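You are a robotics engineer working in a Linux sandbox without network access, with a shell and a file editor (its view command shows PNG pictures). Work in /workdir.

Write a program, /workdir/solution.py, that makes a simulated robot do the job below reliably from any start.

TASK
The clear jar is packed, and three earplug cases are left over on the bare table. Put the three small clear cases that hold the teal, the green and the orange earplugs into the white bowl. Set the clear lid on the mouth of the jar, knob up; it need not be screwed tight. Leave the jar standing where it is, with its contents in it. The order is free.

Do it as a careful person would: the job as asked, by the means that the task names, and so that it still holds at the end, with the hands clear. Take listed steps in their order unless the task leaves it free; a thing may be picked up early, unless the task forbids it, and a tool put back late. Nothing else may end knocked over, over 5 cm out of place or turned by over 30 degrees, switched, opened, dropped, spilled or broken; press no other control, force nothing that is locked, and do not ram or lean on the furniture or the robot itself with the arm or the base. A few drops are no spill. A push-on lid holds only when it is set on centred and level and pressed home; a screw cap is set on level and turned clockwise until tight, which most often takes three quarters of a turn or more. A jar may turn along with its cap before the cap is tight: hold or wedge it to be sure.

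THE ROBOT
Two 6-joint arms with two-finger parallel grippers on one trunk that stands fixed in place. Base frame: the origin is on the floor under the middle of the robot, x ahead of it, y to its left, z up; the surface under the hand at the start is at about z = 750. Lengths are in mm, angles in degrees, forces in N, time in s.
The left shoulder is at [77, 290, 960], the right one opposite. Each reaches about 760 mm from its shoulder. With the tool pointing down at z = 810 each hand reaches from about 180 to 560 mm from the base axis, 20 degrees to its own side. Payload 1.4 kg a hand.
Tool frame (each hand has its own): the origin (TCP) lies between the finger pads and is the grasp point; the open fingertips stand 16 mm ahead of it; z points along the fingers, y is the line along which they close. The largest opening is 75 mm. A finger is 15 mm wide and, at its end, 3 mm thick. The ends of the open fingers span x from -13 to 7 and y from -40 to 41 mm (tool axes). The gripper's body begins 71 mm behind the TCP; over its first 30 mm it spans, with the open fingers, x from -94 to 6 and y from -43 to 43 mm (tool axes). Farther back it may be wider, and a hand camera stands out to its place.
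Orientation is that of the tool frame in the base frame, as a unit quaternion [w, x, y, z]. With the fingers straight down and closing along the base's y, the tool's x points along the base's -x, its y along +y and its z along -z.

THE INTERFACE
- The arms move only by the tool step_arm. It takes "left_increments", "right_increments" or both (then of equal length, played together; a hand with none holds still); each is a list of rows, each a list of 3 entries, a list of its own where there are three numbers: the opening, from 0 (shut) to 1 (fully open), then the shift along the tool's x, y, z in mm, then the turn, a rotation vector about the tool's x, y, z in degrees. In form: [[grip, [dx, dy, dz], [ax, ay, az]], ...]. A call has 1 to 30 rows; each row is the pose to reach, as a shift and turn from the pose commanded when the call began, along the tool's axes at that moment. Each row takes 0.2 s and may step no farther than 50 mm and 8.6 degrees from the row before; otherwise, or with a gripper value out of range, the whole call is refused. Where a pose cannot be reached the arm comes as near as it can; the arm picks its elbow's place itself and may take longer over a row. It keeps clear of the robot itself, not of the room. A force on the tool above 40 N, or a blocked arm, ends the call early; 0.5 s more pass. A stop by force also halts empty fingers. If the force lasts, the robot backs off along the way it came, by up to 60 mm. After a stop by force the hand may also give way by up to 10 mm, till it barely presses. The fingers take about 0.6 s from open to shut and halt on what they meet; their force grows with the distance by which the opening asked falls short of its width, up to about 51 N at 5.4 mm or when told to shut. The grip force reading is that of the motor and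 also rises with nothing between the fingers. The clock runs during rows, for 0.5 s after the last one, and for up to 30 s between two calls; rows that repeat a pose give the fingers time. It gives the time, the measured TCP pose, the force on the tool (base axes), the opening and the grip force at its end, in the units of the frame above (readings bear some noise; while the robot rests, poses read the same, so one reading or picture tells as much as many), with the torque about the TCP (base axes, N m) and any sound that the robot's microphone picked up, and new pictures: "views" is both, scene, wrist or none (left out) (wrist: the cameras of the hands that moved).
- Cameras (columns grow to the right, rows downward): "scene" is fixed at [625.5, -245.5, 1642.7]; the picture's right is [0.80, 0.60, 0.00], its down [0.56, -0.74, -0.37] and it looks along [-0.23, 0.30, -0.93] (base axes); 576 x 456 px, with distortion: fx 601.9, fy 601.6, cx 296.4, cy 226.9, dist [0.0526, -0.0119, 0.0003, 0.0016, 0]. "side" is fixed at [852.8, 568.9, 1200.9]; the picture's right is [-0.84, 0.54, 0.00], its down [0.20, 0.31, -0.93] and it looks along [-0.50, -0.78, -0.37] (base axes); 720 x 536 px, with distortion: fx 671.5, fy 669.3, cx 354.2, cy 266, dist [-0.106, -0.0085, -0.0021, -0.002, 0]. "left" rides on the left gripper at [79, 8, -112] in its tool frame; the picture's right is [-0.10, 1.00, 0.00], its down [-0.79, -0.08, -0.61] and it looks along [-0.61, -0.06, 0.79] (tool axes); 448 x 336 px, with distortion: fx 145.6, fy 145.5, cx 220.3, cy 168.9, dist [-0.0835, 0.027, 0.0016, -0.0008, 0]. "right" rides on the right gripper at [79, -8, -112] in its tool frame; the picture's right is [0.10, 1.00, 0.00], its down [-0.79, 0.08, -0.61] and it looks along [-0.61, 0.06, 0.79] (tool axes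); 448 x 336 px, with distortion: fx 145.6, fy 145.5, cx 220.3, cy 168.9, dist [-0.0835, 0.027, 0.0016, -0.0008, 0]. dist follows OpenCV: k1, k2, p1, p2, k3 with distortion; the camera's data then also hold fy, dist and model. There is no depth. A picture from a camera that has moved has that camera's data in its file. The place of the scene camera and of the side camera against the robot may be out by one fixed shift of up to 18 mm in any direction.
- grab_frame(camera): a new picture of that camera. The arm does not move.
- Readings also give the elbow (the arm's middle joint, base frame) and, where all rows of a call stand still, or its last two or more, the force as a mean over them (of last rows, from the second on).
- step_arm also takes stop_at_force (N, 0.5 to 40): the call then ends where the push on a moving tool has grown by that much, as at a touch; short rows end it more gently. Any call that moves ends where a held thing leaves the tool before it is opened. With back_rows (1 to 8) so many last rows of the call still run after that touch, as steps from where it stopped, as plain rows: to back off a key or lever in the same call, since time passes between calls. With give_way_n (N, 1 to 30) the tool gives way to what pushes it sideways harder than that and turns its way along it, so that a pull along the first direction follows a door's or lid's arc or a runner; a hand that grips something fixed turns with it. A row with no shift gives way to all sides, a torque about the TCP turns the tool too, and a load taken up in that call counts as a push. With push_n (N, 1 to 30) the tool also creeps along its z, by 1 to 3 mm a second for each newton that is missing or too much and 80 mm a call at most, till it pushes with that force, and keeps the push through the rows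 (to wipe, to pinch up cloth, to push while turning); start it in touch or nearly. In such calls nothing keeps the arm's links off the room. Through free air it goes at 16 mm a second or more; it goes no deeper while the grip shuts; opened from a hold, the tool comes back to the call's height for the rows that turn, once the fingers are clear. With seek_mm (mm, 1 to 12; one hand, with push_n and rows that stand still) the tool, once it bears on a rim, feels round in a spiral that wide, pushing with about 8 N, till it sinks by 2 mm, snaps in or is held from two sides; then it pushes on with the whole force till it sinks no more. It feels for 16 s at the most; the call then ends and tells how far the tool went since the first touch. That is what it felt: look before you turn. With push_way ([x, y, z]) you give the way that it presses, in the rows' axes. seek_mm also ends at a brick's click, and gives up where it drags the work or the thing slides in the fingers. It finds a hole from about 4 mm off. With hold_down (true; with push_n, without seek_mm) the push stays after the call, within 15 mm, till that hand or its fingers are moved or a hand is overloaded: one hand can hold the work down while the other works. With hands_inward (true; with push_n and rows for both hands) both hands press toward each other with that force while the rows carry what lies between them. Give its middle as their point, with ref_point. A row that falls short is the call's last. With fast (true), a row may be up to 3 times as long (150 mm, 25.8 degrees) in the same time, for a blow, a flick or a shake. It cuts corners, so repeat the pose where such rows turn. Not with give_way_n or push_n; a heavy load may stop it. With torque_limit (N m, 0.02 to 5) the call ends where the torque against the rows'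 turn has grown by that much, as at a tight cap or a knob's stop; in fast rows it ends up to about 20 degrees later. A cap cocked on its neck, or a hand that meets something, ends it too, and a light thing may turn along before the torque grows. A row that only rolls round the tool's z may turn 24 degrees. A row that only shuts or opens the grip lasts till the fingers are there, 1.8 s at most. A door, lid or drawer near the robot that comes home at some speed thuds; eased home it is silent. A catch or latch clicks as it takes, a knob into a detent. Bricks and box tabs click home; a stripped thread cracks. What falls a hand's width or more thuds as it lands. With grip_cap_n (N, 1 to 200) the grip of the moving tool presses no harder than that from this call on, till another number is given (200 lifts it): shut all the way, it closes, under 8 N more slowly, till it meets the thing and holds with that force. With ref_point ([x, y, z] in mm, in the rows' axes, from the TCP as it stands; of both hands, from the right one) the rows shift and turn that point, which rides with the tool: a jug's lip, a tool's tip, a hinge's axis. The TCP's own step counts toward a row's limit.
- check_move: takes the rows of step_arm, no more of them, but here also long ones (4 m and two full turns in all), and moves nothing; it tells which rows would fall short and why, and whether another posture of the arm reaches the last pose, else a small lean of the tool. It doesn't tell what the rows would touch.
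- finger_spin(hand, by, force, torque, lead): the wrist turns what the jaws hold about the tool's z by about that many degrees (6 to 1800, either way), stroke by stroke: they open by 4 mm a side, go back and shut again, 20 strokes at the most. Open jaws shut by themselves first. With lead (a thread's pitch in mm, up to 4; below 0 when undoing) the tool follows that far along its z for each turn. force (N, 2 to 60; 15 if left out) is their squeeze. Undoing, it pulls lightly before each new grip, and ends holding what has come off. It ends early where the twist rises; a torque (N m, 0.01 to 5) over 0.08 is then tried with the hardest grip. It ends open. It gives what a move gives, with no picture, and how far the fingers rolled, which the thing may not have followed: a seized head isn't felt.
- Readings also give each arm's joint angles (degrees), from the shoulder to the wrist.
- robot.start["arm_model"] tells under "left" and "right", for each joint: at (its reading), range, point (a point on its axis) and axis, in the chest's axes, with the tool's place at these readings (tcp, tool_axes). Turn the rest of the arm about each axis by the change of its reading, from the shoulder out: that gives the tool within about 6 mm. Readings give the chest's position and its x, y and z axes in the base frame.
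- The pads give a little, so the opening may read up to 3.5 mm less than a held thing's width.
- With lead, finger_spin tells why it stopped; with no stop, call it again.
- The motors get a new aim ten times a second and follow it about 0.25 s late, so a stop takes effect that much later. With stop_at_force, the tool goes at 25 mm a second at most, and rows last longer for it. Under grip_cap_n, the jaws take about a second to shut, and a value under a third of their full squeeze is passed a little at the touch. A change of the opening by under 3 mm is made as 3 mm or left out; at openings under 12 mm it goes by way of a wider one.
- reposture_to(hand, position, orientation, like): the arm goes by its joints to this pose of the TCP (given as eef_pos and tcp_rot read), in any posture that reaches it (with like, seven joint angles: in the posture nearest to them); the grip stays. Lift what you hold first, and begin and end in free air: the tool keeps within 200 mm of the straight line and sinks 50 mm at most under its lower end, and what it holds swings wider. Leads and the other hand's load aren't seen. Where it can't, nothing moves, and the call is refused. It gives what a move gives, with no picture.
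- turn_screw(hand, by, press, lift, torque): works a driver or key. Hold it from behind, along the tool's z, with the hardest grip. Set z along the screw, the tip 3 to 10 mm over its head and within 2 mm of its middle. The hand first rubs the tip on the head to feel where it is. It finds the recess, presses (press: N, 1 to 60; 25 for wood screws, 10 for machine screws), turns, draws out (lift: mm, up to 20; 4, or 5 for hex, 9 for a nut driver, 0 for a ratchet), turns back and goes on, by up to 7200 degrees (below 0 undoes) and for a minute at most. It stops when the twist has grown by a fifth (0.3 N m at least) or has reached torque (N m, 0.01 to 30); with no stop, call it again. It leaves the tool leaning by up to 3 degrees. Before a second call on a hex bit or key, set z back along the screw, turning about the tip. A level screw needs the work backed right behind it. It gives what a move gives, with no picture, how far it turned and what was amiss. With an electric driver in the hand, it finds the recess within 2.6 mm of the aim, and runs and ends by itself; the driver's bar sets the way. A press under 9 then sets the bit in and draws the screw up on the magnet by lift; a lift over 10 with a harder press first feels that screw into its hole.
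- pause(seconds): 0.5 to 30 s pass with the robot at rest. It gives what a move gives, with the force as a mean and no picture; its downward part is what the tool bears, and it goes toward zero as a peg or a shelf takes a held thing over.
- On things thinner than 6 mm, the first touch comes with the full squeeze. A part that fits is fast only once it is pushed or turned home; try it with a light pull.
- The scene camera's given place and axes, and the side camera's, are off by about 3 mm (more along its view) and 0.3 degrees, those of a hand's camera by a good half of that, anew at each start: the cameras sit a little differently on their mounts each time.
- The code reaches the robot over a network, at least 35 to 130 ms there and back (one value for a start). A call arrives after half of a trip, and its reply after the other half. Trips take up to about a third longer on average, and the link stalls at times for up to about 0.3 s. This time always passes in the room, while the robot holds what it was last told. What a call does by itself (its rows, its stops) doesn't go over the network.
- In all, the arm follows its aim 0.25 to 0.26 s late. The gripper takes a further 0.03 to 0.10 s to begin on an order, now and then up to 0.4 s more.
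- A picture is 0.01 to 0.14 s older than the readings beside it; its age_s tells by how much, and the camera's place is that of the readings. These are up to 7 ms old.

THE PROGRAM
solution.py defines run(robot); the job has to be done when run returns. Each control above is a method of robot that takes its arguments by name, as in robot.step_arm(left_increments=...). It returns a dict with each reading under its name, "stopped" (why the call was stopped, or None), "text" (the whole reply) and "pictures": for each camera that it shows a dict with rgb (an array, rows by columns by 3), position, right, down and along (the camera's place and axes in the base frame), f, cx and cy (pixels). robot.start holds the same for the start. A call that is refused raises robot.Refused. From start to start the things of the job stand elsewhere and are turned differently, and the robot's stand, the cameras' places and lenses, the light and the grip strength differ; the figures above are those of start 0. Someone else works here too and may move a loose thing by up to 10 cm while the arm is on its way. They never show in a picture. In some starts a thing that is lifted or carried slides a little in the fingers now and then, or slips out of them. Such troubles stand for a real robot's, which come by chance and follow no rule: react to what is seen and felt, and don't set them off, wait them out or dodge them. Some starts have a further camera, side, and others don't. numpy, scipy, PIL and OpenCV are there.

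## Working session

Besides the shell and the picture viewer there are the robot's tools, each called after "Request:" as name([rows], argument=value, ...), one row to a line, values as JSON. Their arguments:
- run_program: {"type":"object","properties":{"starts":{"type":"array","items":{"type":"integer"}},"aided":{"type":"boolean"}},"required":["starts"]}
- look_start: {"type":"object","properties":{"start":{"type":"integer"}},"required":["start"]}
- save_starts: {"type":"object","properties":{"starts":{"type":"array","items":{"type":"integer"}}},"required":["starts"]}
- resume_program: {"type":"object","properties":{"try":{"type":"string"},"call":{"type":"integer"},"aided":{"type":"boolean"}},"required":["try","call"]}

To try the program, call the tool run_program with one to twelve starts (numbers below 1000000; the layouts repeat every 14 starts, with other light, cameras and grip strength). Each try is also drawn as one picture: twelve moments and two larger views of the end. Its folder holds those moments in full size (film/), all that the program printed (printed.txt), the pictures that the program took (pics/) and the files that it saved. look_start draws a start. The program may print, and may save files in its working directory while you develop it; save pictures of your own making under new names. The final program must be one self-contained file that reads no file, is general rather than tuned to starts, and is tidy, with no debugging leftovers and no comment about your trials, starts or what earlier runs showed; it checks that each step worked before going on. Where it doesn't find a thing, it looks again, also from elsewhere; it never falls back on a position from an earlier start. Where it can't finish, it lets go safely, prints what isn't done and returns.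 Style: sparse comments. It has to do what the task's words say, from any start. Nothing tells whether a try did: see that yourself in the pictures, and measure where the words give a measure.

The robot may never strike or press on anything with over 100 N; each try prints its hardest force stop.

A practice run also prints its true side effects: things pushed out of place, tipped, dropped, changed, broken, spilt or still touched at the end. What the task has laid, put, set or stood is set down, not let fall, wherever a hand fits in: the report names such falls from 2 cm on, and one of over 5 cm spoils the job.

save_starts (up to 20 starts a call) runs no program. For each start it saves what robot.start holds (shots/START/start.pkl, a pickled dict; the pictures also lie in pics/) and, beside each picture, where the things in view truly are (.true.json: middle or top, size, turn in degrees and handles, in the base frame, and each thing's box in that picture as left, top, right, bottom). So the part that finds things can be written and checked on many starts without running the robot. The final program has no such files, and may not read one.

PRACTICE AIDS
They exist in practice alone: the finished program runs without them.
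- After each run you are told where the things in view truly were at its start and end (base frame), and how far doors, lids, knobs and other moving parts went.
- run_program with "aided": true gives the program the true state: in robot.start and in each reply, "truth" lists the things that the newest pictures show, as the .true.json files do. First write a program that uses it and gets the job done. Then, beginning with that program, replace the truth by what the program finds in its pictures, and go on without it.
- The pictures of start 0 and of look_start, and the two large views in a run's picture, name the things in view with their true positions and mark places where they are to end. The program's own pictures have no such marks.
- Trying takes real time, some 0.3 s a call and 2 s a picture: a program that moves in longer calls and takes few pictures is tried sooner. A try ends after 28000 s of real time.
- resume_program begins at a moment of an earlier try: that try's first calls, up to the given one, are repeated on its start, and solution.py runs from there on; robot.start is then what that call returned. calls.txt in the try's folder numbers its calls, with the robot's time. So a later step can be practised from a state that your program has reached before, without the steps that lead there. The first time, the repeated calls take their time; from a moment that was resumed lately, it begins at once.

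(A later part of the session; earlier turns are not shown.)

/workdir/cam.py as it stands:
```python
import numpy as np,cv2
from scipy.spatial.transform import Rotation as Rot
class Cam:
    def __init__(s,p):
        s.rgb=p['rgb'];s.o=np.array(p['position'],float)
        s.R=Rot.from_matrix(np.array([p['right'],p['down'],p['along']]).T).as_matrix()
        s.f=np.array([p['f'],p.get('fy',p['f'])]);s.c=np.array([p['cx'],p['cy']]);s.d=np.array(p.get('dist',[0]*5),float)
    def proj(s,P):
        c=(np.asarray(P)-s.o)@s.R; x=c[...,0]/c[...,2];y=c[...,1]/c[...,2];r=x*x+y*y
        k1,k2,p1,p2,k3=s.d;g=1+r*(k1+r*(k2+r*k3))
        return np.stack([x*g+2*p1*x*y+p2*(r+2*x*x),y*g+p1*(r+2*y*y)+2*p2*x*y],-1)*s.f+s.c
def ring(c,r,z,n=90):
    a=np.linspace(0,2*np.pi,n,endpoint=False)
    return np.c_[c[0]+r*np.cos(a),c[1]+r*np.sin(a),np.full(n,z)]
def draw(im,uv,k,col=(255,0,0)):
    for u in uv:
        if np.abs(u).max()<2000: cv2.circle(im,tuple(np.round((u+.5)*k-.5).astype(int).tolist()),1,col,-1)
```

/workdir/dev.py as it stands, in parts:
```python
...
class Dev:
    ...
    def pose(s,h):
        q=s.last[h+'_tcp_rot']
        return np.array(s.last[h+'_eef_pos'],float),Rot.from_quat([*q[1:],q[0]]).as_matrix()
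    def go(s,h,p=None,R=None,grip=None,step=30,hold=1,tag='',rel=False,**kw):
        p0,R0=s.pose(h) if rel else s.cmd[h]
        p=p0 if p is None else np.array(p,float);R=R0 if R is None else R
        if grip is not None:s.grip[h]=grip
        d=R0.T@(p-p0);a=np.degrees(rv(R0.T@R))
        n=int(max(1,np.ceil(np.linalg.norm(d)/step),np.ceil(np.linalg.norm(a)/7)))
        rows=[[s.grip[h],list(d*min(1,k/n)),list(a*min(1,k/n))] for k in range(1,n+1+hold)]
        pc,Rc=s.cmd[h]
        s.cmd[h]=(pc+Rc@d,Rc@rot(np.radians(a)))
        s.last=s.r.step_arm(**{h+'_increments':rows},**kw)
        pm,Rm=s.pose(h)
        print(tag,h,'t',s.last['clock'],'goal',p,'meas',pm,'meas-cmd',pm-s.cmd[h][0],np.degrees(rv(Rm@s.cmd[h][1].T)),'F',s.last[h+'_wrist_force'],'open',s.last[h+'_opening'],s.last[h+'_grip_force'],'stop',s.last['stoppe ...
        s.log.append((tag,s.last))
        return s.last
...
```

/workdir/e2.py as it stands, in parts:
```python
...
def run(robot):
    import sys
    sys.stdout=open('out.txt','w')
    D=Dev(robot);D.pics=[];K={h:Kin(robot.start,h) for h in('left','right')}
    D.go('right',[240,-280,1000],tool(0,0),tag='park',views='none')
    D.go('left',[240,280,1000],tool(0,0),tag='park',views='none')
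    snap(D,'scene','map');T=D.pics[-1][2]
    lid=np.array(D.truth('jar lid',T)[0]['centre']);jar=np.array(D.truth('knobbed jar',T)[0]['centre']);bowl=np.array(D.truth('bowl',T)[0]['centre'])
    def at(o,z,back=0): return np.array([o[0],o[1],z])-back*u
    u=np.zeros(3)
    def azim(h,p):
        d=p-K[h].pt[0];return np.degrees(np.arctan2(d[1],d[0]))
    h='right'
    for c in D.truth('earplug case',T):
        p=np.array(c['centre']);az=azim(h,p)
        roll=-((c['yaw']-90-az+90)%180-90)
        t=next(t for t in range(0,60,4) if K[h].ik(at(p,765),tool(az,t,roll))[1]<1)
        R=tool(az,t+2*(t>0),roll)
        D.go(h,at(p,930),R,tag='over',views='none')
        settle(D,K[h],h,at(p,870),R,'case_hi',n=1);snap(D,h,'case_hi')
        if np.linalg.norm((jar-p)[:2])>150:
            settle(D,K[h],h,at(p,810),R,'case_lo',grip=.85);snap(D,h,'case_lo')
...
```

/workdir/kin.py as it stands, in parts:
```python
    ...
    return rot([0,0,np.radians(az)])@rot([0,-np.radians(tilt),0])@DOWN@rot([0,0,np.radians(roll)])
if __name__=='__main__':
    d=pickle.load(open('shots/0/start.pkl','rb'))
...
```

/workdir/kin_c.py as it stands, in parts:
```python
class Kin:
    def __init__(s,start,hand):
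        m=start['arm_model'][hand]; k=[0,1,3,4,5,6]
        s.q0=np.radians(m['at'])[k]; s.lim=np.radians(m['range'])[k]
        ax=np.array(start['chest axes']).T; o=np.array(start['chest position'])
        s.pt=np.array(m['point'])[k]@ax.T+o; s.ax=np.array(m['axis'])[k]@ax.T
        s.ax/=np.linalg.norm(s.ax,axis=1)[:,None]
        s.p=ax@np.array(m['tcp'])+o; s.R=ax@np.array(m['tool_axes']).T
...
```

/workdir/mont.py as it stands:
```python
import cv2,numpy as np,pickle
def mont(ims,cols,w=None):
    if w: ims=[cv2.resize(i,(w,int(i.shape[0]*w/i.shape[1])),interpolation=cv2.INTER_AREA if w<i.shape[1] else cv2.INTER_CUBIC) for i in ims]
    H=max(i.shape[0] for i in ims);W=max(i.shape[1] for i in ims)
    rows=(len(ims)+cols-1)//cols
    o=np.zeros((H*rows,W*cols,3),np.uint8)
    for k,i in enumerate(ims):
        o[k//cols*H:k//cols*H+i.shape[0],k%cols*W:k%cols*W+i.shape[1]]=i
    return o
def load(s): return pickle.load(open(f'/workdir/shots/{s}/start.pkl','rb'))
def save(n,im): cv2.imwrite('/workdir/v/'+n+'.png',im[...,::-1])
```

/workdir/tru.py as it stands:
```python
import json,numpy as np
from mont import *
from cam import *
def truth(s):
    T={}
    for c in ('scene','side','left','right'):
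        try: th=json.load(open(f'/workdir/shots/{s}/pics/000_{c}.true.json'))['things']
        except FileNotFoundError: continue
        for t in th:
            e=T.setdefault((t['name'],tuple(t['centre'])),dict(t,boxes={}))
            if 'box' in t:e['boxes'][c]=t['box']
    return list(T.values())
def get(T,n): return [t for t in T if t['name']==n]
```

```bash
cd /workdir; sed -n 3,12p runs/004_start2/printed.txt | cut -c1-300; grep -v "^park" runs/003_start2/out.txt | sed 's/open.*stop/stop/' | cut -c1-150 | sed -n 1,4p;  python3 -c "
import pickle
st,P=pickle.load(open('runs/003_start2/pics.pkl','rb'))
for t,c,r in P[4:8]: print(t,r['right_eef_pos'],r['right_joint angles'],[l for l in r['text'].split('\n') if 'right j' not in l and not l.startswith(('left_','right_','chest'))])"
```

```text
{'stopped': None, 'text': 'every row is in reach', 'every row is in reach': '', 'pictures': {}} 0.1189413070678711
right (324, 80) -100 55 every row is in reach
right (324, 80) -70 55 every row is in reach
right (324, 80) -35 55 right hand would fall short: row 1 (row 1: joint 4 at its end (1 is at the shoulder); short by 30.0 mm and 7.0 degrees; another posture of the arm reaches the last pose)
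right (324, 80) 0 55 right hand would fall short: row 1 (row 1: joint 4 at its end (1 is at the shoulder); short by 35.0 mm and 5.0 degrees; another posture of the arm reaches the last pose)
right (324, 80) 35 55 right hand would fall short: row 1 (row 1: joint 4 at its end (1 is at the shoulder); short by 25.0 mm and 1.0 degrees; another posture of the arm reaches the last pose)
right (324, 80) 70 55 every row is in reach
right (324, 80) 100 55 every row is in reach
right (250, -30) -100 55 right hand would fall short: row 3 (row 3: the arm would meet the robot's body; short by 49.0 mm and 0.0 degrees; no clear posture reaches the last pose from here; it does with the tool turned by [-10.0, 28.0, 0.0] degrees about the base axes)
right (250, -30) -70 55 right hand would fall short: row 3 (row 3: the arm would meet the robot's body; short by 48.0 mm and 0.0 degrees; no clear posture reaches the last pose from here; it does with the tool turned by [3.0, 15.0, 0.0] degrees about the base axes)
over right t 7.5 goal [433.  63. 930.] meas [440.4  48.3 941. ] meas-cmd [  7.4 -14.7  11. ] [ 4.7 -6.5  1.6] F [-0.2, -1.2, -2.1] stop None
case_hi right t 9.2 goal [430.   61.5 864.8] meas [411.2  26.1 864.9] meas-cmd [-18.8 -35.4   0.1] [-0.7  0.8  1.8] F [8.1, 6.2, 1.6] stop None
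   err 0 [-21.8 -36.9  -5.1] e [1.65, 16.1, -15.51, 6.84, 0.11, 3.42] lag [1.71, 17.87, -34.48, 15.38, 0.26, 3.42]
case_lo right t 10.6 goal [431.   62.4 805.4] meas [413.3  30.2 820.4] meas-cmd [-17.7 -32.2  15. ] [ 0.4 -0.6  1.7] F [0.0, -0.2, 1.8] stop None
case_lo [437.4, -33.8, 814.0] [31.5, 55.8, 0.0, 60.2, 62.2, 90.1, 43.6] ['clock: 23.6']
case_hi [299.0, 82.6, 914.6] [60.7, 54.1, 0.0, 40.2, 83.9, 90.5, -26.7] ['clock: 30.0', 'right hand out of reach, approached as far as the arm can: row 1 (row 1: the arm would meet the other arm; short by 8.0 mm and 0.0 degrees)']
case_lo [299.7, 85.2, 919.0] [60.6, 54.0, 0.0, 39.3, 84.0, 90.0, -26.9] ['clock: 34.3']
bowl [672.3, -103.1, 847.8] [17.7, 55.6, 0.0, 67.5, 3.3, 89.9, 2.0] ['clock: 44.2']
```

```bash
cd /workdir; python3 -c "
from mont import *
out=[]
for s in (2,3,5,8,10):
    st,P=pickle.load(open(f'runs/003_start{s}/pics.pkl','rb'))
    out+=[r['pictures'][c]['rgb'][:200,60:390] for t,c,r in P if c=='left']
out=[(255*(i/255.)**.7).astype(np.uint8) for i in out]
save('a',mont(out,4,430))
"
```

```text
(no output)
```

View /workdir/v/a.png

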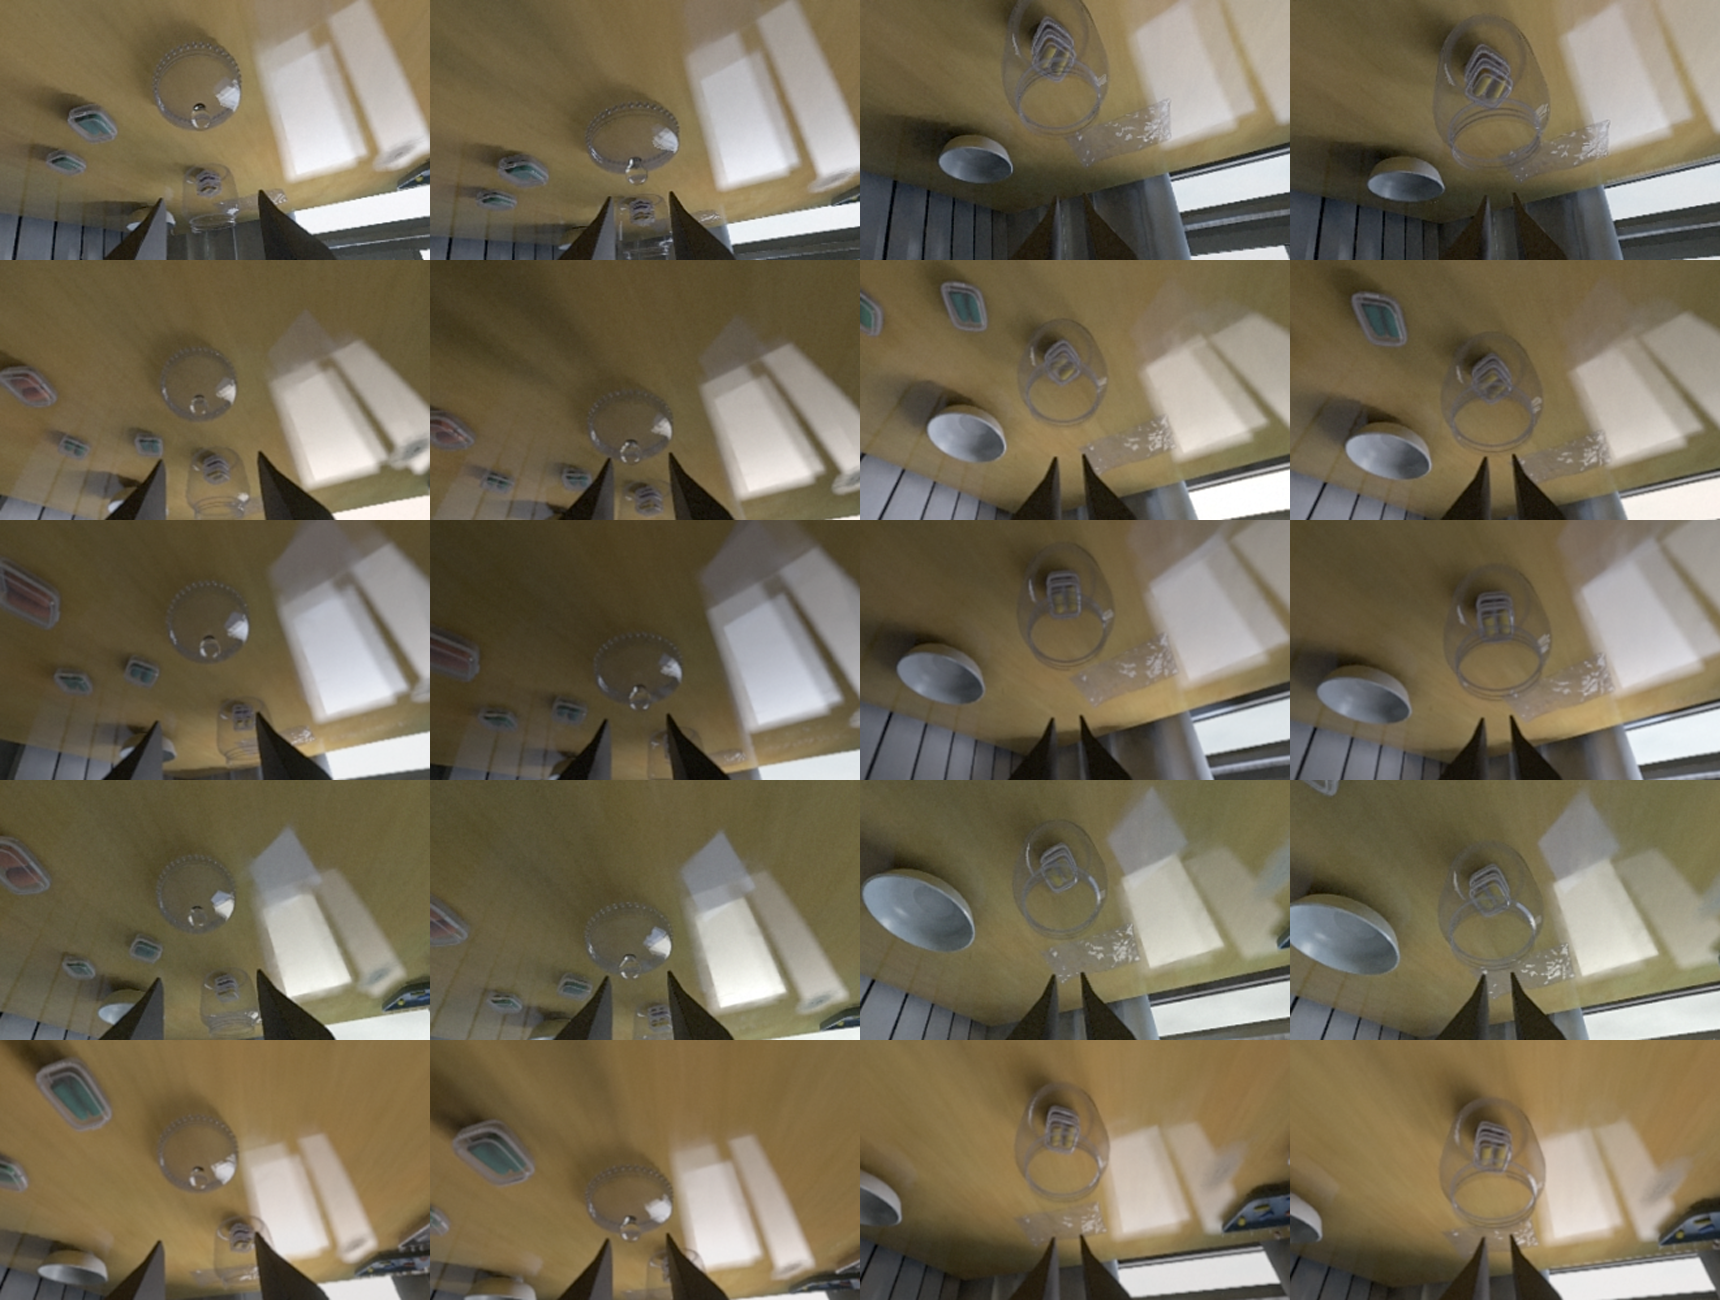

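```bash
cd /workdir; python3 -c "
from mont import *
from cam import *
out=[]
for s,k,c in ((0,'case_lo',(183,68)),(0,'case_lo',(214,152)),(0,'case_lo',(278,128)),(2,'case_lo',(268,36)),(5,'case_lo',(224,143)),(5,'case_lo',(293,100))):
    st,P=pickle.load(open(f'runs/003_start{s}/pics.pkl','rb'))
    im=[r['pictures'][cc]['rgb'] for t,cc,r in P if t==k][0]
    out.append(cv2.getRectSubPix(im,(70,70),c))
st,P=pickle.load(open(f'runs/003_start5/pics.pkl','rb'))
out.append(cv2.getRectSubPix([r['pictures'][cc]['rgb'] for t,cc,r in P if t==k][-1],(70,70),(228,140)))
a=[np.clip(i*(220/np.percentile(i,99)),0,255).astype(np.uint8) for i in out]
b=[]
for im in out:
    f=im.astype(np.float32)+2;g=f[...,2]/f.sum(2)
    b.append(np.repeat(np.clip((g-.13)/.25*255,0,255).astype(np.uint8)[...,None],3,2))
save('a',mont(a+b,7,250))
"
```

```text
(no output)
```

View /workdir/v/a.png

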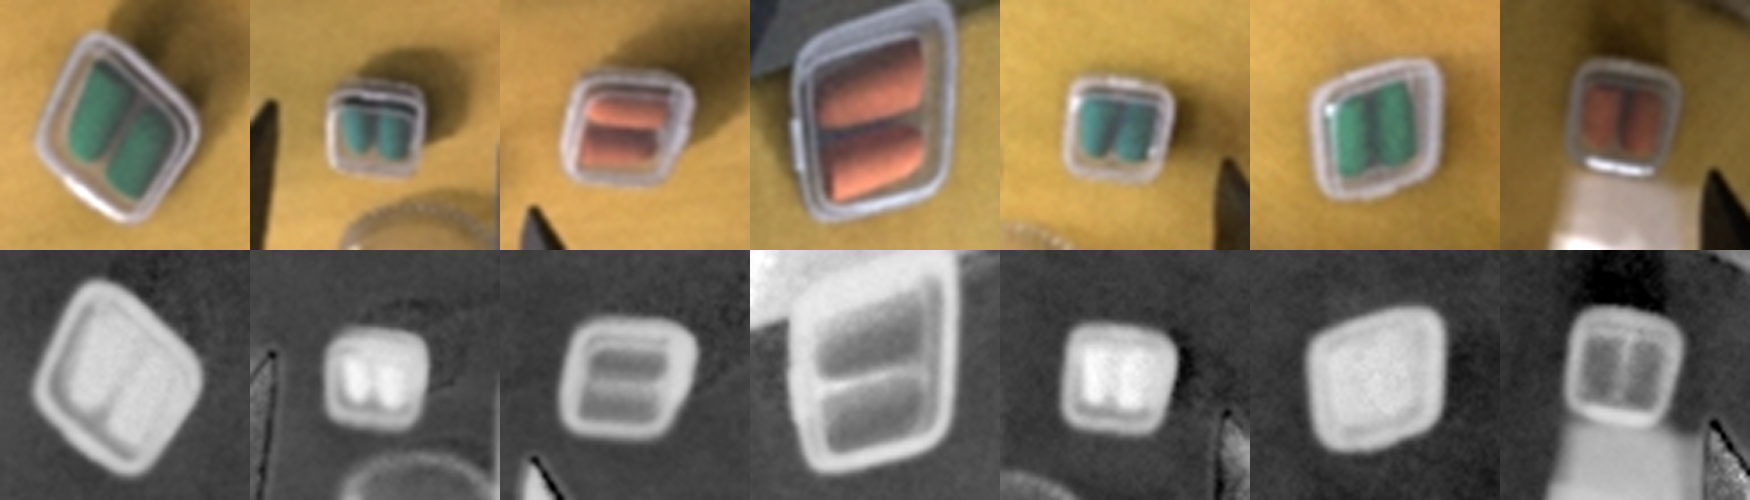

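```bash
cd /workdir; cat > vis.py <<'E'
import cv2
import numpy as np
from scipy.spatial.transform import Rotation

TABLE = 750.0
UP = np.array([0.0, 0.0, 1.0])


def rot(degrees):
    return Rotation.from_rotvec(np.radians(degrees)).as_matrix()


def turn(matrix):
    return np.degrees(Rotation.from_matrix(matrix).as_rotvec())


def blur(image, sigma):
    return cv2.GaussianBlur(image, (0, 0), sigma)


def surface(profile, wall, limb=0.0, power=2.0, step=1.1, counts=None):
    """Rows of point, normal and two weights, for a profile of (radius, height) swept round z."""
    rows = []
    for k,((r0, z0), (r1, z1)) in enumerate(zip(profile, profile[1:])):
        length = np.hypot(r1 - r0, z1 - z0)
        n = int(np.ceil(length / step)) if counts is None else counts.setdefault((k,),int(np.ceil(length / step)))
        for i,t in enumerate((np.arange(n) + 0.5) / n):
            r = r0 + t * (r1 - r0)
            m = int(7 * r / step) + 4
            if counts is not None: m=counts.setdefault((k,i),m)
            a = (np.arange(m) + 0.618 * len(rows)) * 2 * np.pi / m
            way = np.c_[np.cos(a), np.sin(a)]
            way /= (np.abs(way) ** power).sum(1, keepdims=True) ** (1 / power)
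            out = np.sign(way) * np.abs(way) ** (power - 1)
            normal = np.c_[out * (z1 - z0), np.full(m, r0 - r1)] / length
            size = np.linalg.norm(normal, axis=1, keepdims=True)
            area = size * (way ** 2).sum(1, keepdims=True) * 2 * np.pi * r / m * length / n
            rows.append(np.c_[r * way, np.full(m, z0 + t * (z1 - z0)), normal / size, area * wall, area * limb])
    return np.vstack(rows).astype(np.float32)


def hoop(r, z, weight, counts=None):
    return surface([(r, z - 0.5), (r, z + 0.5)], 0.0, weight, counts=counts)


class View:
    def __init__(self, picture):
        self.rgb = picture["rgb"]
        self.origin = np.array(picture["position"], float)
        axes = np.array([picture["right"], picture["down"], picture["along"]]).T
        self.axes = Rotation.from_matrix(axes).as_matrix()
        self.focal = np.array([picture["f"], picture.get("fy", picture["f"])])
        self.centre = np.array([picture["cx"], picture["cy"]])
        self.dist = np.array(picture.get("dist", [0.0] * 5), float)
        colour = self.rgb.astype(np.float32) + 3
        total = colour.sum(2)
        self.tints = [colour[..., 2] / total, (colour[..., 0] - colour[..., 1]) / total]
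        self.clear = np.ones(total.shape, np.float32)
        self.cache = {}

    def pixels(self, local):
        depth = np.maximum(local[..., 2], 1.0)
        x, y = local[..., 0] / depth, local[..., 1] / depth
        r = x * x + y * y
        k1, k2, p1, p2, k3 = self.dist.tolist()
        s = np.minimum(r, 4.0)
        gain = 1 + s * (k1 + s * (k2 + s * k3)) + 2 * (p1 * y + p2 * x)
        (fx, fy), (cx, cy) = self.focal.tolist(), self.centre.tolist()
        return (x * gain + p2 * r) * fx + cx, (y * gain + p1 * r) * fy + cy

    def project(self, points):
        return np.stack(self.pixels((np.asarray(points) - self.origin) @ self.axes), -1)

    def ray(self, pixel):
        flat = (np.asarray(pixel, float) - self.centre) / self.focal
        flat = cv2.undistortPoints(flat.reshape(1, 1, 2), np.eye(3), self.dist).ravel()
        return self.axes @ np.append(flat, 1.0)

    def on_level(self, pixel, z):
        ray = self.ray(pixel)
        return self.origin + ray * (z - self.origin[2]) / ray[2]

    def edges(self, channel, sigma):
        if (channel, sigma) not in self.cache:
            self.cache[channel, sigma] = edge_field(self.tints[channel], sigma)
        return self.cache[channel, sigma]

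    def draw(self, cloud, place, axes, box):
        """The tint that a posed cloud adds to the pixels of the box."""
        left, top, right, bottom = box
        w, h = right - left + 2, bottom - top + 2
        axes = (axes.T @ self.axes).astype(np.float32)
        local = cloud[:, :3] @ axes + ((place - self.origin) @ self.axes).astype(np.float32)
        u, v = self.pixels(local)
        u, v = u - (left - 1), v - (top - 1)
        facing = np.abs(np.einsum("ij,ij->i", cloud[:, 3:6] @ axes, local))
        far = np.sqrt(np.einsum("ij,ij->i", local, local))
        weight = (cloud[:, 6] * facing + cloud[:, 7] * far) * float(self.focal.prod()) / np.maximum(local[:, 2], 20) ** 3
        keep = (u >= 0) & (v >= 0) & (u < w - 1) & (v < h - 1)
        u, v, weight = u[keep], v[keep], weight[keep]
        i, j = u.astype(int), v.astype(int)
        u, v, at = u - i, v - j, j * w + i
        image = sum(np.bincount(at + shift, weight * share, w * h) for shift, share in
                    ((0, (1 - u) * (1 - v)), (1, u * (1 - v)), (w, (1 - u) * v), (w + 1, u * v)))
        return image.reshape(h, w)[1:-1, 1:-1].astype(np.float32)


def edge_field(image, sigma, floor=0.004):
    """Gradients, scaled by their local strength so that faint glass counts as much as bright things."""
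    smooth = blur(image, sigma)
    field = np.dstack([cv2.Sobel(smooth, cv2.CV_32F, 1, 0), cv2.Sobel(smooth, cv2.CV_32F, 0, 1)]) * (sigma / 8)
    power = blur(field[..., 0] ** 2 + field[..., 1] ** 2, 1.5 * sigma + 1)
    return field / np.sqrt(power + floor ** 2)[..., None]
E
cat > cal.py <<'E'
from vis import *
import pickle,glob,json,os
from tru import truth,get,load,mont,save
np.set_printoptions(precision=2,suppress=True,linewidth=200)
# shape parameters: name -> (value, step)
SH0=dict(
 jar=dict(r1=(34,.4),r2=(40,.4),z2=(2.5,.4),r3=(44,.4),r4=(48,.4),r5=(49.3,.4),r6=(46.5,.4),z7=(84,.4),r7=(35,.4),wall=(.006,.002),limb=(.003,.001),neck=(.006,.002),heel=(.03,.005),
   fr=(36.5,.3),fz=(85,.3),fw=(.1,.02),tr=(35.5,.3),tz0=(89,.4),tz1=(97,.4),tw=(.015,.004),lw=(.01,.005)),
 lid=dict(br=(38,.3),bz=(1.5,.3),bw=(.12,.02),sr=(37,.3),sr2=(36.5,.3),sz=(13,.4),sw=(.02,.005),sl=(.01,.003),d1=(18,.5),d2=(22,.5),dw=(.02,.005),dl=(.005,.002),tr=(36,.3),tz=(7,.4),tw=(.03,.01),
   nw=(.04,.01),kz=(35.5,.4),kr=(8.5,.3),kw=(.01,.004),kl=(.01,.004)),
 case=dict(r0=(15.5,.3),r1=(17.3,.3),r2=(17.8,.3),r3=(15,.3),h=(18,.4),pw=(4.5,.3),w=(.03,.01),l=(.03,.005),pr=(5.3,.3),pl=(12,.4),py=(6.6,.3),pz=(7.5,.4),rw=(.05,.02)),
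 bowl=dict(r=(59,.3),z=(45.5,.4)))
COUNTS={}
def ball(r,z): return [(r*np.sin(a),z-r*np.cos(a)) for a in np.linspace(0,np.pi,9)]
def build(kind,p):
    c=lambda k:COUNTS.setdefault((kind,k),{})
    g=type('P',(),p)
    if kind=='jar':
        return [np.vstack([surface([(g.r2,g.z2),(g.r3,12),(g.r4,42),(g.r5,66),(g.r6,77),(g.r7,g.z7)],g.wall,g.limb,step=1.6,counts=c(0)),
            surface([(g.r1,1),(g.r2,g.z2)],g.heel,g.heel/2,counts=c(1)),surface([(35,g.z7),(35,100)],g.neck,g.limb,counts=c(2)),hoop(g.fr,g.fz,g.fw,c(3)),
            surface([(g.tr,g.tz0),(g.tr,g.tz1)],0,g.tw,counts=c(4)),hoop(35,99.5,g.lw,c(5))])]
    if kind=='lid':
        return [np.vstack([hoop(g.br,g.bz,g.bw,c(0)),surface([(g.sr,2),(g.sr2,g.sz)],g.sw,g.sl,counts=c(1)),surface([(g.sr2,g.sz),(26,g.d1),(4,g.d2)],g.dw,g.dl,counts=c(2)),hoop(g.tr,g.tz,g.tw,c(3)),
            surface([(4.5,g.d2),(4.5,28)],g.nw,counts=c(4)),surface(ball(g.kr,g.kz),g.kw,g.kl,counts=c(5))])]
    if kind=='case':
        shell=np.vstack([surface([(0,0),(g.r0,0)],g.w,0,g.pw,.8,c(0)),surface([(g.r0,0),(g.r1,3),(g.r2,10),(g.r1,g.h-3),(g.r3,g.h)],g.w,g.l,g.pw,.8,c(1)),surface([(g.r3,g.h),(0,g.h)],g.w,0,g.pw,.8,c(2)),
             surface([(g.r2,9),(g.r2,11)],0,g.rw,g.pw,.8,c(4))])
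        plug=surface([(0,-g.pl),(g.pr-1,-g.pl),(g.pr,-g.pl+4),(g.pr,g.pl-4),(g.pr-1,g.pl),(0,g.pl)],.08,step=.8,counts=c(3))[:,[0,2,1,3,5,4,6,7]]
        return [shell,np.vstack([plug+np.float32([s*g.py,0,g.pz,0,0,0,0,0]) for s in(-1,1)])]
    if kind=='bowl': return [surface([(0,g.z),(g.r,g.z)],.17,step=1.3,counts=c(0))]
def hull(v,pts,val=0,grow=0):
    loc=(pts-v.origin)@v.axes; pts=pts[loc[:,2]>5]
    h=cv2.convexHull(np.clip(v.project(pts),-2000,2000).round().astype(np.int32))
    m=np.zeros(v.clear.shape,np.uint8);cv2.fillConvexPoly(m,h,1)
    if grow: m=cv2.dilate(m,cv2.getStructuringElement(cv2.MORPH_ELLIPSE,(2*grow+1,)*2))
    return m
def fingers(v,r,h):
    q=r[h+'_tcp_rot'];R=Rotation.from_quat([*q[1:],q[0]]).as_matrix();p=np.array(r[h+'_eef_pos']);w=r[h+'_opening']/2
    m=0
    for s in(-1,1):
        P=np.array([(x,s*(w+y),z) for x,y,z in[(6,-1,17),(6,4,17),(-4,-1,17),(-4,4,17),(8,-1,-71),(8,22,-71),(-94,-1,-71),(-94,22,-71)]])
        m=m|hull(v,P@R.T+p,grow=3)
    P=np.array([(x,y,z) for x in(-94,6) for y in(-50,50) for z in(-68,-110)])
    return 1-(m|hull(v,P@R.T+p,grow=3))
def things(T):
    o=[]
    cases=[t for t in T if t['name']=='earplug case']
    for t in T:
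        k={'knobbed jar':'jar','jar lid':'lid','earplug case':'case','bowl':'bowl'}.get(t['name'])
        if k: o.append(dict(kind=k,p=np.array([*t['centre'][:2],750.]),R=rot([0,0,t['yaw']]),sign=1 if k=='case' and t['centre'][0]==min(c['centre'][0] for c in cases) else -1))
    return o
def pictures():
    out=[]
    for f in sorted(glob.glob('runs/003_start*/pics.pkl')):
        s=int(f.split('start')[1].split('/')[0]);O=things(truth(s))
        for t,c,r in pickle.load(open(f,'rb'))[1]:
            if c=='side':continue
            out.append(dict(s=s,tag=t,c=c,r=r,O=O))
    for s in range(20):
        d=load(s)
        for c in('side','scene'): out.append(dict(s=s,tag='start',c=c,r=d,O=things(truth(s))))
    return out
def posed(o,x,piv):
    R=rot(x[3:6]);return R@(o['p']-piv)+piv+x[:3],R@o['R']
def boxof(v,M,p,R,pad):
    P=M[0][::23,:3]@R.T+p
    if ((P-v.origin)@v.axes)[:,2].min()<40:return None
    uv=v.project(P);H,W=v.clear.shape
    if not(20<uv[:,0].mean()<W-20 and 10<uv[:,1].mean()<H-10):return None
    return (max(0,int(uv[:,0].min()-pad)),max(0,int(uv[:,1].min()-pad)),min(W,int(uv[:,0].max()+pad)),min(H,int(uv[:,1].max()+pad)))
def model_field(v,M,o,p,R,box,sig):
    return np.dstack([edge_field(blur(v.draw(c,p,R,box),.7)*(o['sign'] if k else 1),sig) for k,c in enumerate(M)])
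def setup(v,M,o,p,R,sig):
    box=boxof(v,M,p,R,4+3*sig)
    if box is None:return None
    l,t,r,b=box;w=v.clear.copy()
    if o['kind']=='jar':
        a=np.linspace(0,6.28,16);w*=1-hull(v,np.array([(23*np.cos(x),23*np.sin(x),z) for x in a for z in(1,39)])@R.T+p,grow=2)
    w=w[t:b,l:r,None]
    if w.mean()<.35:return None
    return box,w,np.dstack([v.edges(k,sig)[t:b,l:r] for k in range(len(M))])
def fitcam(v,MS,O,x,piv,prior,sigs):
    for sig in sigs:
        H=np.diag(1/prior**2);g=-x/prior**2;sc={}
        for i,o in enumerate(O):
            M=MS[o['kind']];S=setup(v,M,o,*posed(o,x,piv),sig)
            if S is None:continue
            box,w,I=S;f=lambda y:(model_field(v,M,o,*posed(o,y,piv),box,sig)*w).ravel()
            m=f(x);I=(I*w).ravel();k=I@m/(m@m+1e-6);sc[i]=k
            d=np.linalg.norm(v.origin-o['p'])/v.focal[0]*.3
            st=[d,d,d,.1,.1,.1];J=np.array([(f(x+np.eye(6)[j]*st[j])-f(x-np.eye(6)[j]*st[j]))/2/st[j] for j in range(6)])
            if k<.15:continue
            a=1/(3*sig**2);H+=a*k*k*J@J.T;g+=a*k*J@(I-k*m)
        x=x+np.linalg.solve(H,g)
    return x,sc
def coarse(v,MS,O,piv,rng=45):
    sig=2.5;H,W=v.clear.shape;acc=0
    for o in O:
        M=MS[o['kind']];box=boxof(v,M,o['p'],o['R'],10)
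        if box is None:continue
        m=model_field(v,M,o,o['p'],o['R'],box,sig);l,t,r,b=box
        I=np.dstack([v.edges(k,sig)*v.clear[...,None] for k in range(len(M))]);I=np.pad(I,((rng,rng),(rng,rng),(0,0)))[t:b+2*rng,l:r+2*rng]
        c=cv2.matchTemplate(I,m,cv2.TM_CCORR)/(m*m).sum()
        acc=acc+cv2.dilate(np.maximum(c,0),np.ones((7,7)))**2
    j,i=np.unravel_index(blur(acc,2).argmax(),acc.shape)
    c=np.array([v.centre[0],v.centre[1]-50]);a=v.ray(c);b=v.ray(c+[i-rng,j-rng]);a/=np.linalg.norm(a);b/=np.linalg.norm(b)
    w=np.degrees(np.cross(a,b));R=rot(w)
    return np.r_[R@(piv-v.origin)+v.origin-piv,w]
def view(e):
    v=View(e['r']['pictures'][e['c']])
    if e['c'] in('left','right'): v.clear*=fingers(v,e['r'],e['c']);piv=np.array(e['r'][e['c']+'_eef_pos']);prior=np.array([20,20,20,6,6,6.])
    else: piv=np.array([450,0,750.]);prior=np.array([8,8,8,.3,.3,.3])
    return v,piv,prior
def params():
    if os.path.exists('shape.json'):return json.load(open('shape.json'))
    return {k:{n:a[0] for n,a in d.items()} for k,d in SH0.items()}
def overlay(v,MS,O,x,piv):
    H,W=v.clear.shape;im=np.zeros((H,W),np.float32)
    for o in O:
        if boxof(v,MS[o['kind']],*posed(o,x,piv),0): im+=v.draw(MS[o['kind']][0],*posed(o,x,piv),(0,0,W,H))
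    a=np.linalg.norm(edge_field(blur(im,.7),1),axis=2);b=np.linalg.norm(v.edges(0,1),axis=2)*(.4+.6*v.clear)
    return np.clip(np.dstack([a,b,b])*150,0,255).astype(np.uint8)
if __name__=='__main__':
    cv2.setNumThreads(1)
    sh=params();MS={k:build(k,sh[k]) for k in sh};print({k:[len(c) for c in m] for k,m in MS.items()})
    E=pictures();X=[];ov=[]
    for e in E:
        v,piv,prior=view(e)
        x=coarse(v,MS,e['O'],piv,45 if e['c'] in('left','right') else 12)
        if e['c'] in('side','scene'): x[3:]=0
        x,sc=fitcam(v,MS,e['O'],x,piv,prior,[5,5,3,3,3,2,2,1.3,1.3,1.3] if e['c'] in('left','right') else [2,2,1.3,1.3,1.3])
        X.append((x,sc))
        if e['c'] in('left','right'):
            print(e['s'],e['tag'],e['c'],x.round(1),{e['O'][i]['kind'][0]+str(i):round(float(k),2) for i,k in sc.items()},flush=True)
            if e['s']==0: ov.append(overlay(v,MS,e['O'],x,piv)[:230])
    save('a',mont(ov,3,560));pickle.dump(X,open('X.pkl','wb'))
E
time OMP_NUM_THREADS=1 python3 cal.py > cal.txt; head -24 cal.txt
```

```text
{'jar': [19119], 'lid': [8784], 'case': [7190, 3628], 'bowl': [7468]}
0 case_hi right [-0.2  2.6  3.   2.7  1.2 -3.1] {'c0': 0.71, 'c2': 0.74, 'c3': 0.89, 'l4': 0.83, 'j5': 0.33}
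0 case_lo right [ 1.   2.   1.4  3.1  3.5 -2.7] {'c0': 0.66, 'c2': 0.71, 'c3': 0.84, 'l4': 0.67, 'j5': 0.17}
0 case_hi right [ 3.3  1.8  0.5  2.3  2.  -2.7] {'c2': 0.77, 'c3': 0.87, 'l4': 0.9}
0 case_lo right [-1.8 -0.1  0.9  2.1  0.2 -3.8] {'c2': 0.71, 'c3': 0.87}
0 case_hi right [-0.7  5.8  4.6  2.   1.6 -2.9] {'c0': 1.08, 'c2': 0.8, 'c3': 0.88, 'l4': 0.56}
0 case_lo right [-1.4  5.3  5.2  1.9  2.  -2.9] {'c2': 0.75, 'c3': 0.86, 'l4': 0.36}
0 bowl right [-2.4 -4.9  4.9  3.7 -0.8 -2.2] {'b1': 0.86, 'j5': 0.55}
0 lid_hi left [-1.7 -7.5 10.8 -1.6 -3.2  1.2] {'c0': 0.7, 'b1': 0.81, 'c2': 0.88, 'c3': 0.74, 'l4': 0.83, 'j5': 0.55}
0 lid_lo left [-2.  -7.  10.8 -1.8 -3.7  1.3] {'c0': 0.77, 'c2': 0.88, 'c3': 0.73, 'l4': 0.79, 'j5': 0.4}
0 jar_hi left [ 0.1 -5.6 11.5 -2.6 -3.9 -0.2] {'b1': 0.91, 'j5': 0.83}
0 jar_lo left [ 1.3 -5.2 10.1 -2.5 -3.4 -0.1] {'b1': 0.91, 'j5': 0.83}
10 case_hi right [-0.2 10.6  1.6  1.7 -0.1  0.2] {'c0': 0.69, 'c2': 0.73, 'c3': 0.9, 'l4': 0.86}
10 case_lo right [-0.8  9.3  0.7  2.8 -0.7 -0.6] {'c0': 0.54, 'b1': 0.93, 'c2': 0.68, 'c3': 0.87}
10 case_hi right [-2.6  9.4 -3.   1.8 -1.1 -1.3] {'b1': 0.97, 'c2': 0.73, 'c3': 0.81}
10 case_lo right [-2.2  9.8 -3.3  1.7 -0.9 -1.3] {'b1': 0.95, 'c2': 0.69, 'c3': 0.78}
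10 case_hi right [-5.6 10.2 -0.   2.8  0.9 -0. ] {'c0': 0.73, 'c2': 0.76, 'c3': 0.83, 'l4': 0.81}
10 case_lo right [-5.4  9.4 -0.3  2.8  1.2 -0.4] {'c0': 0.69, 'c2': 0.74, 'c3': 0.77, 'l4': 0.68}
10 bowl right [ 2.2  0.3  2.5  1.5 -1.5 -0.4] {'b1': 0.8, 'j5': 0.38}
10 lid_hi left [ 4.5 -9.5  4.5 -0.1 -2.9 -0.6] {'c0': 0.58, 'b1': 0.59, 'c2': 0.69, 'l4': 0.77, 'j5': 0.34}
10 lid_lo left [ 4.3 -9.9  3.2 -0.5 -3.  -0.7] {'c0': 0.53, 'b1': 0.22, 'c2': 0.73, 'l4': 0.67, 'j5': 0.37}
10 jar_hi left [ 4.6 -5.2  5.2 -0.3 -4.6 -0.7] {'b1': 0.82, 'j5': 0.7}
10 jar_lo left [ 1.9  0.  -7.2 -2.  -1.5  1.2] {'b1': 0.73, 'j5': -0.12}
2 case_hi right [-9.5 17.3  5.3  3.5 -5.5  5.2] {'c0': 0.66, 'c2': 0.76, 'c3': 0.86, 'l4': 0.74}
real	2m3.614s
user	2m0.780s
sys	0m2.592s
```

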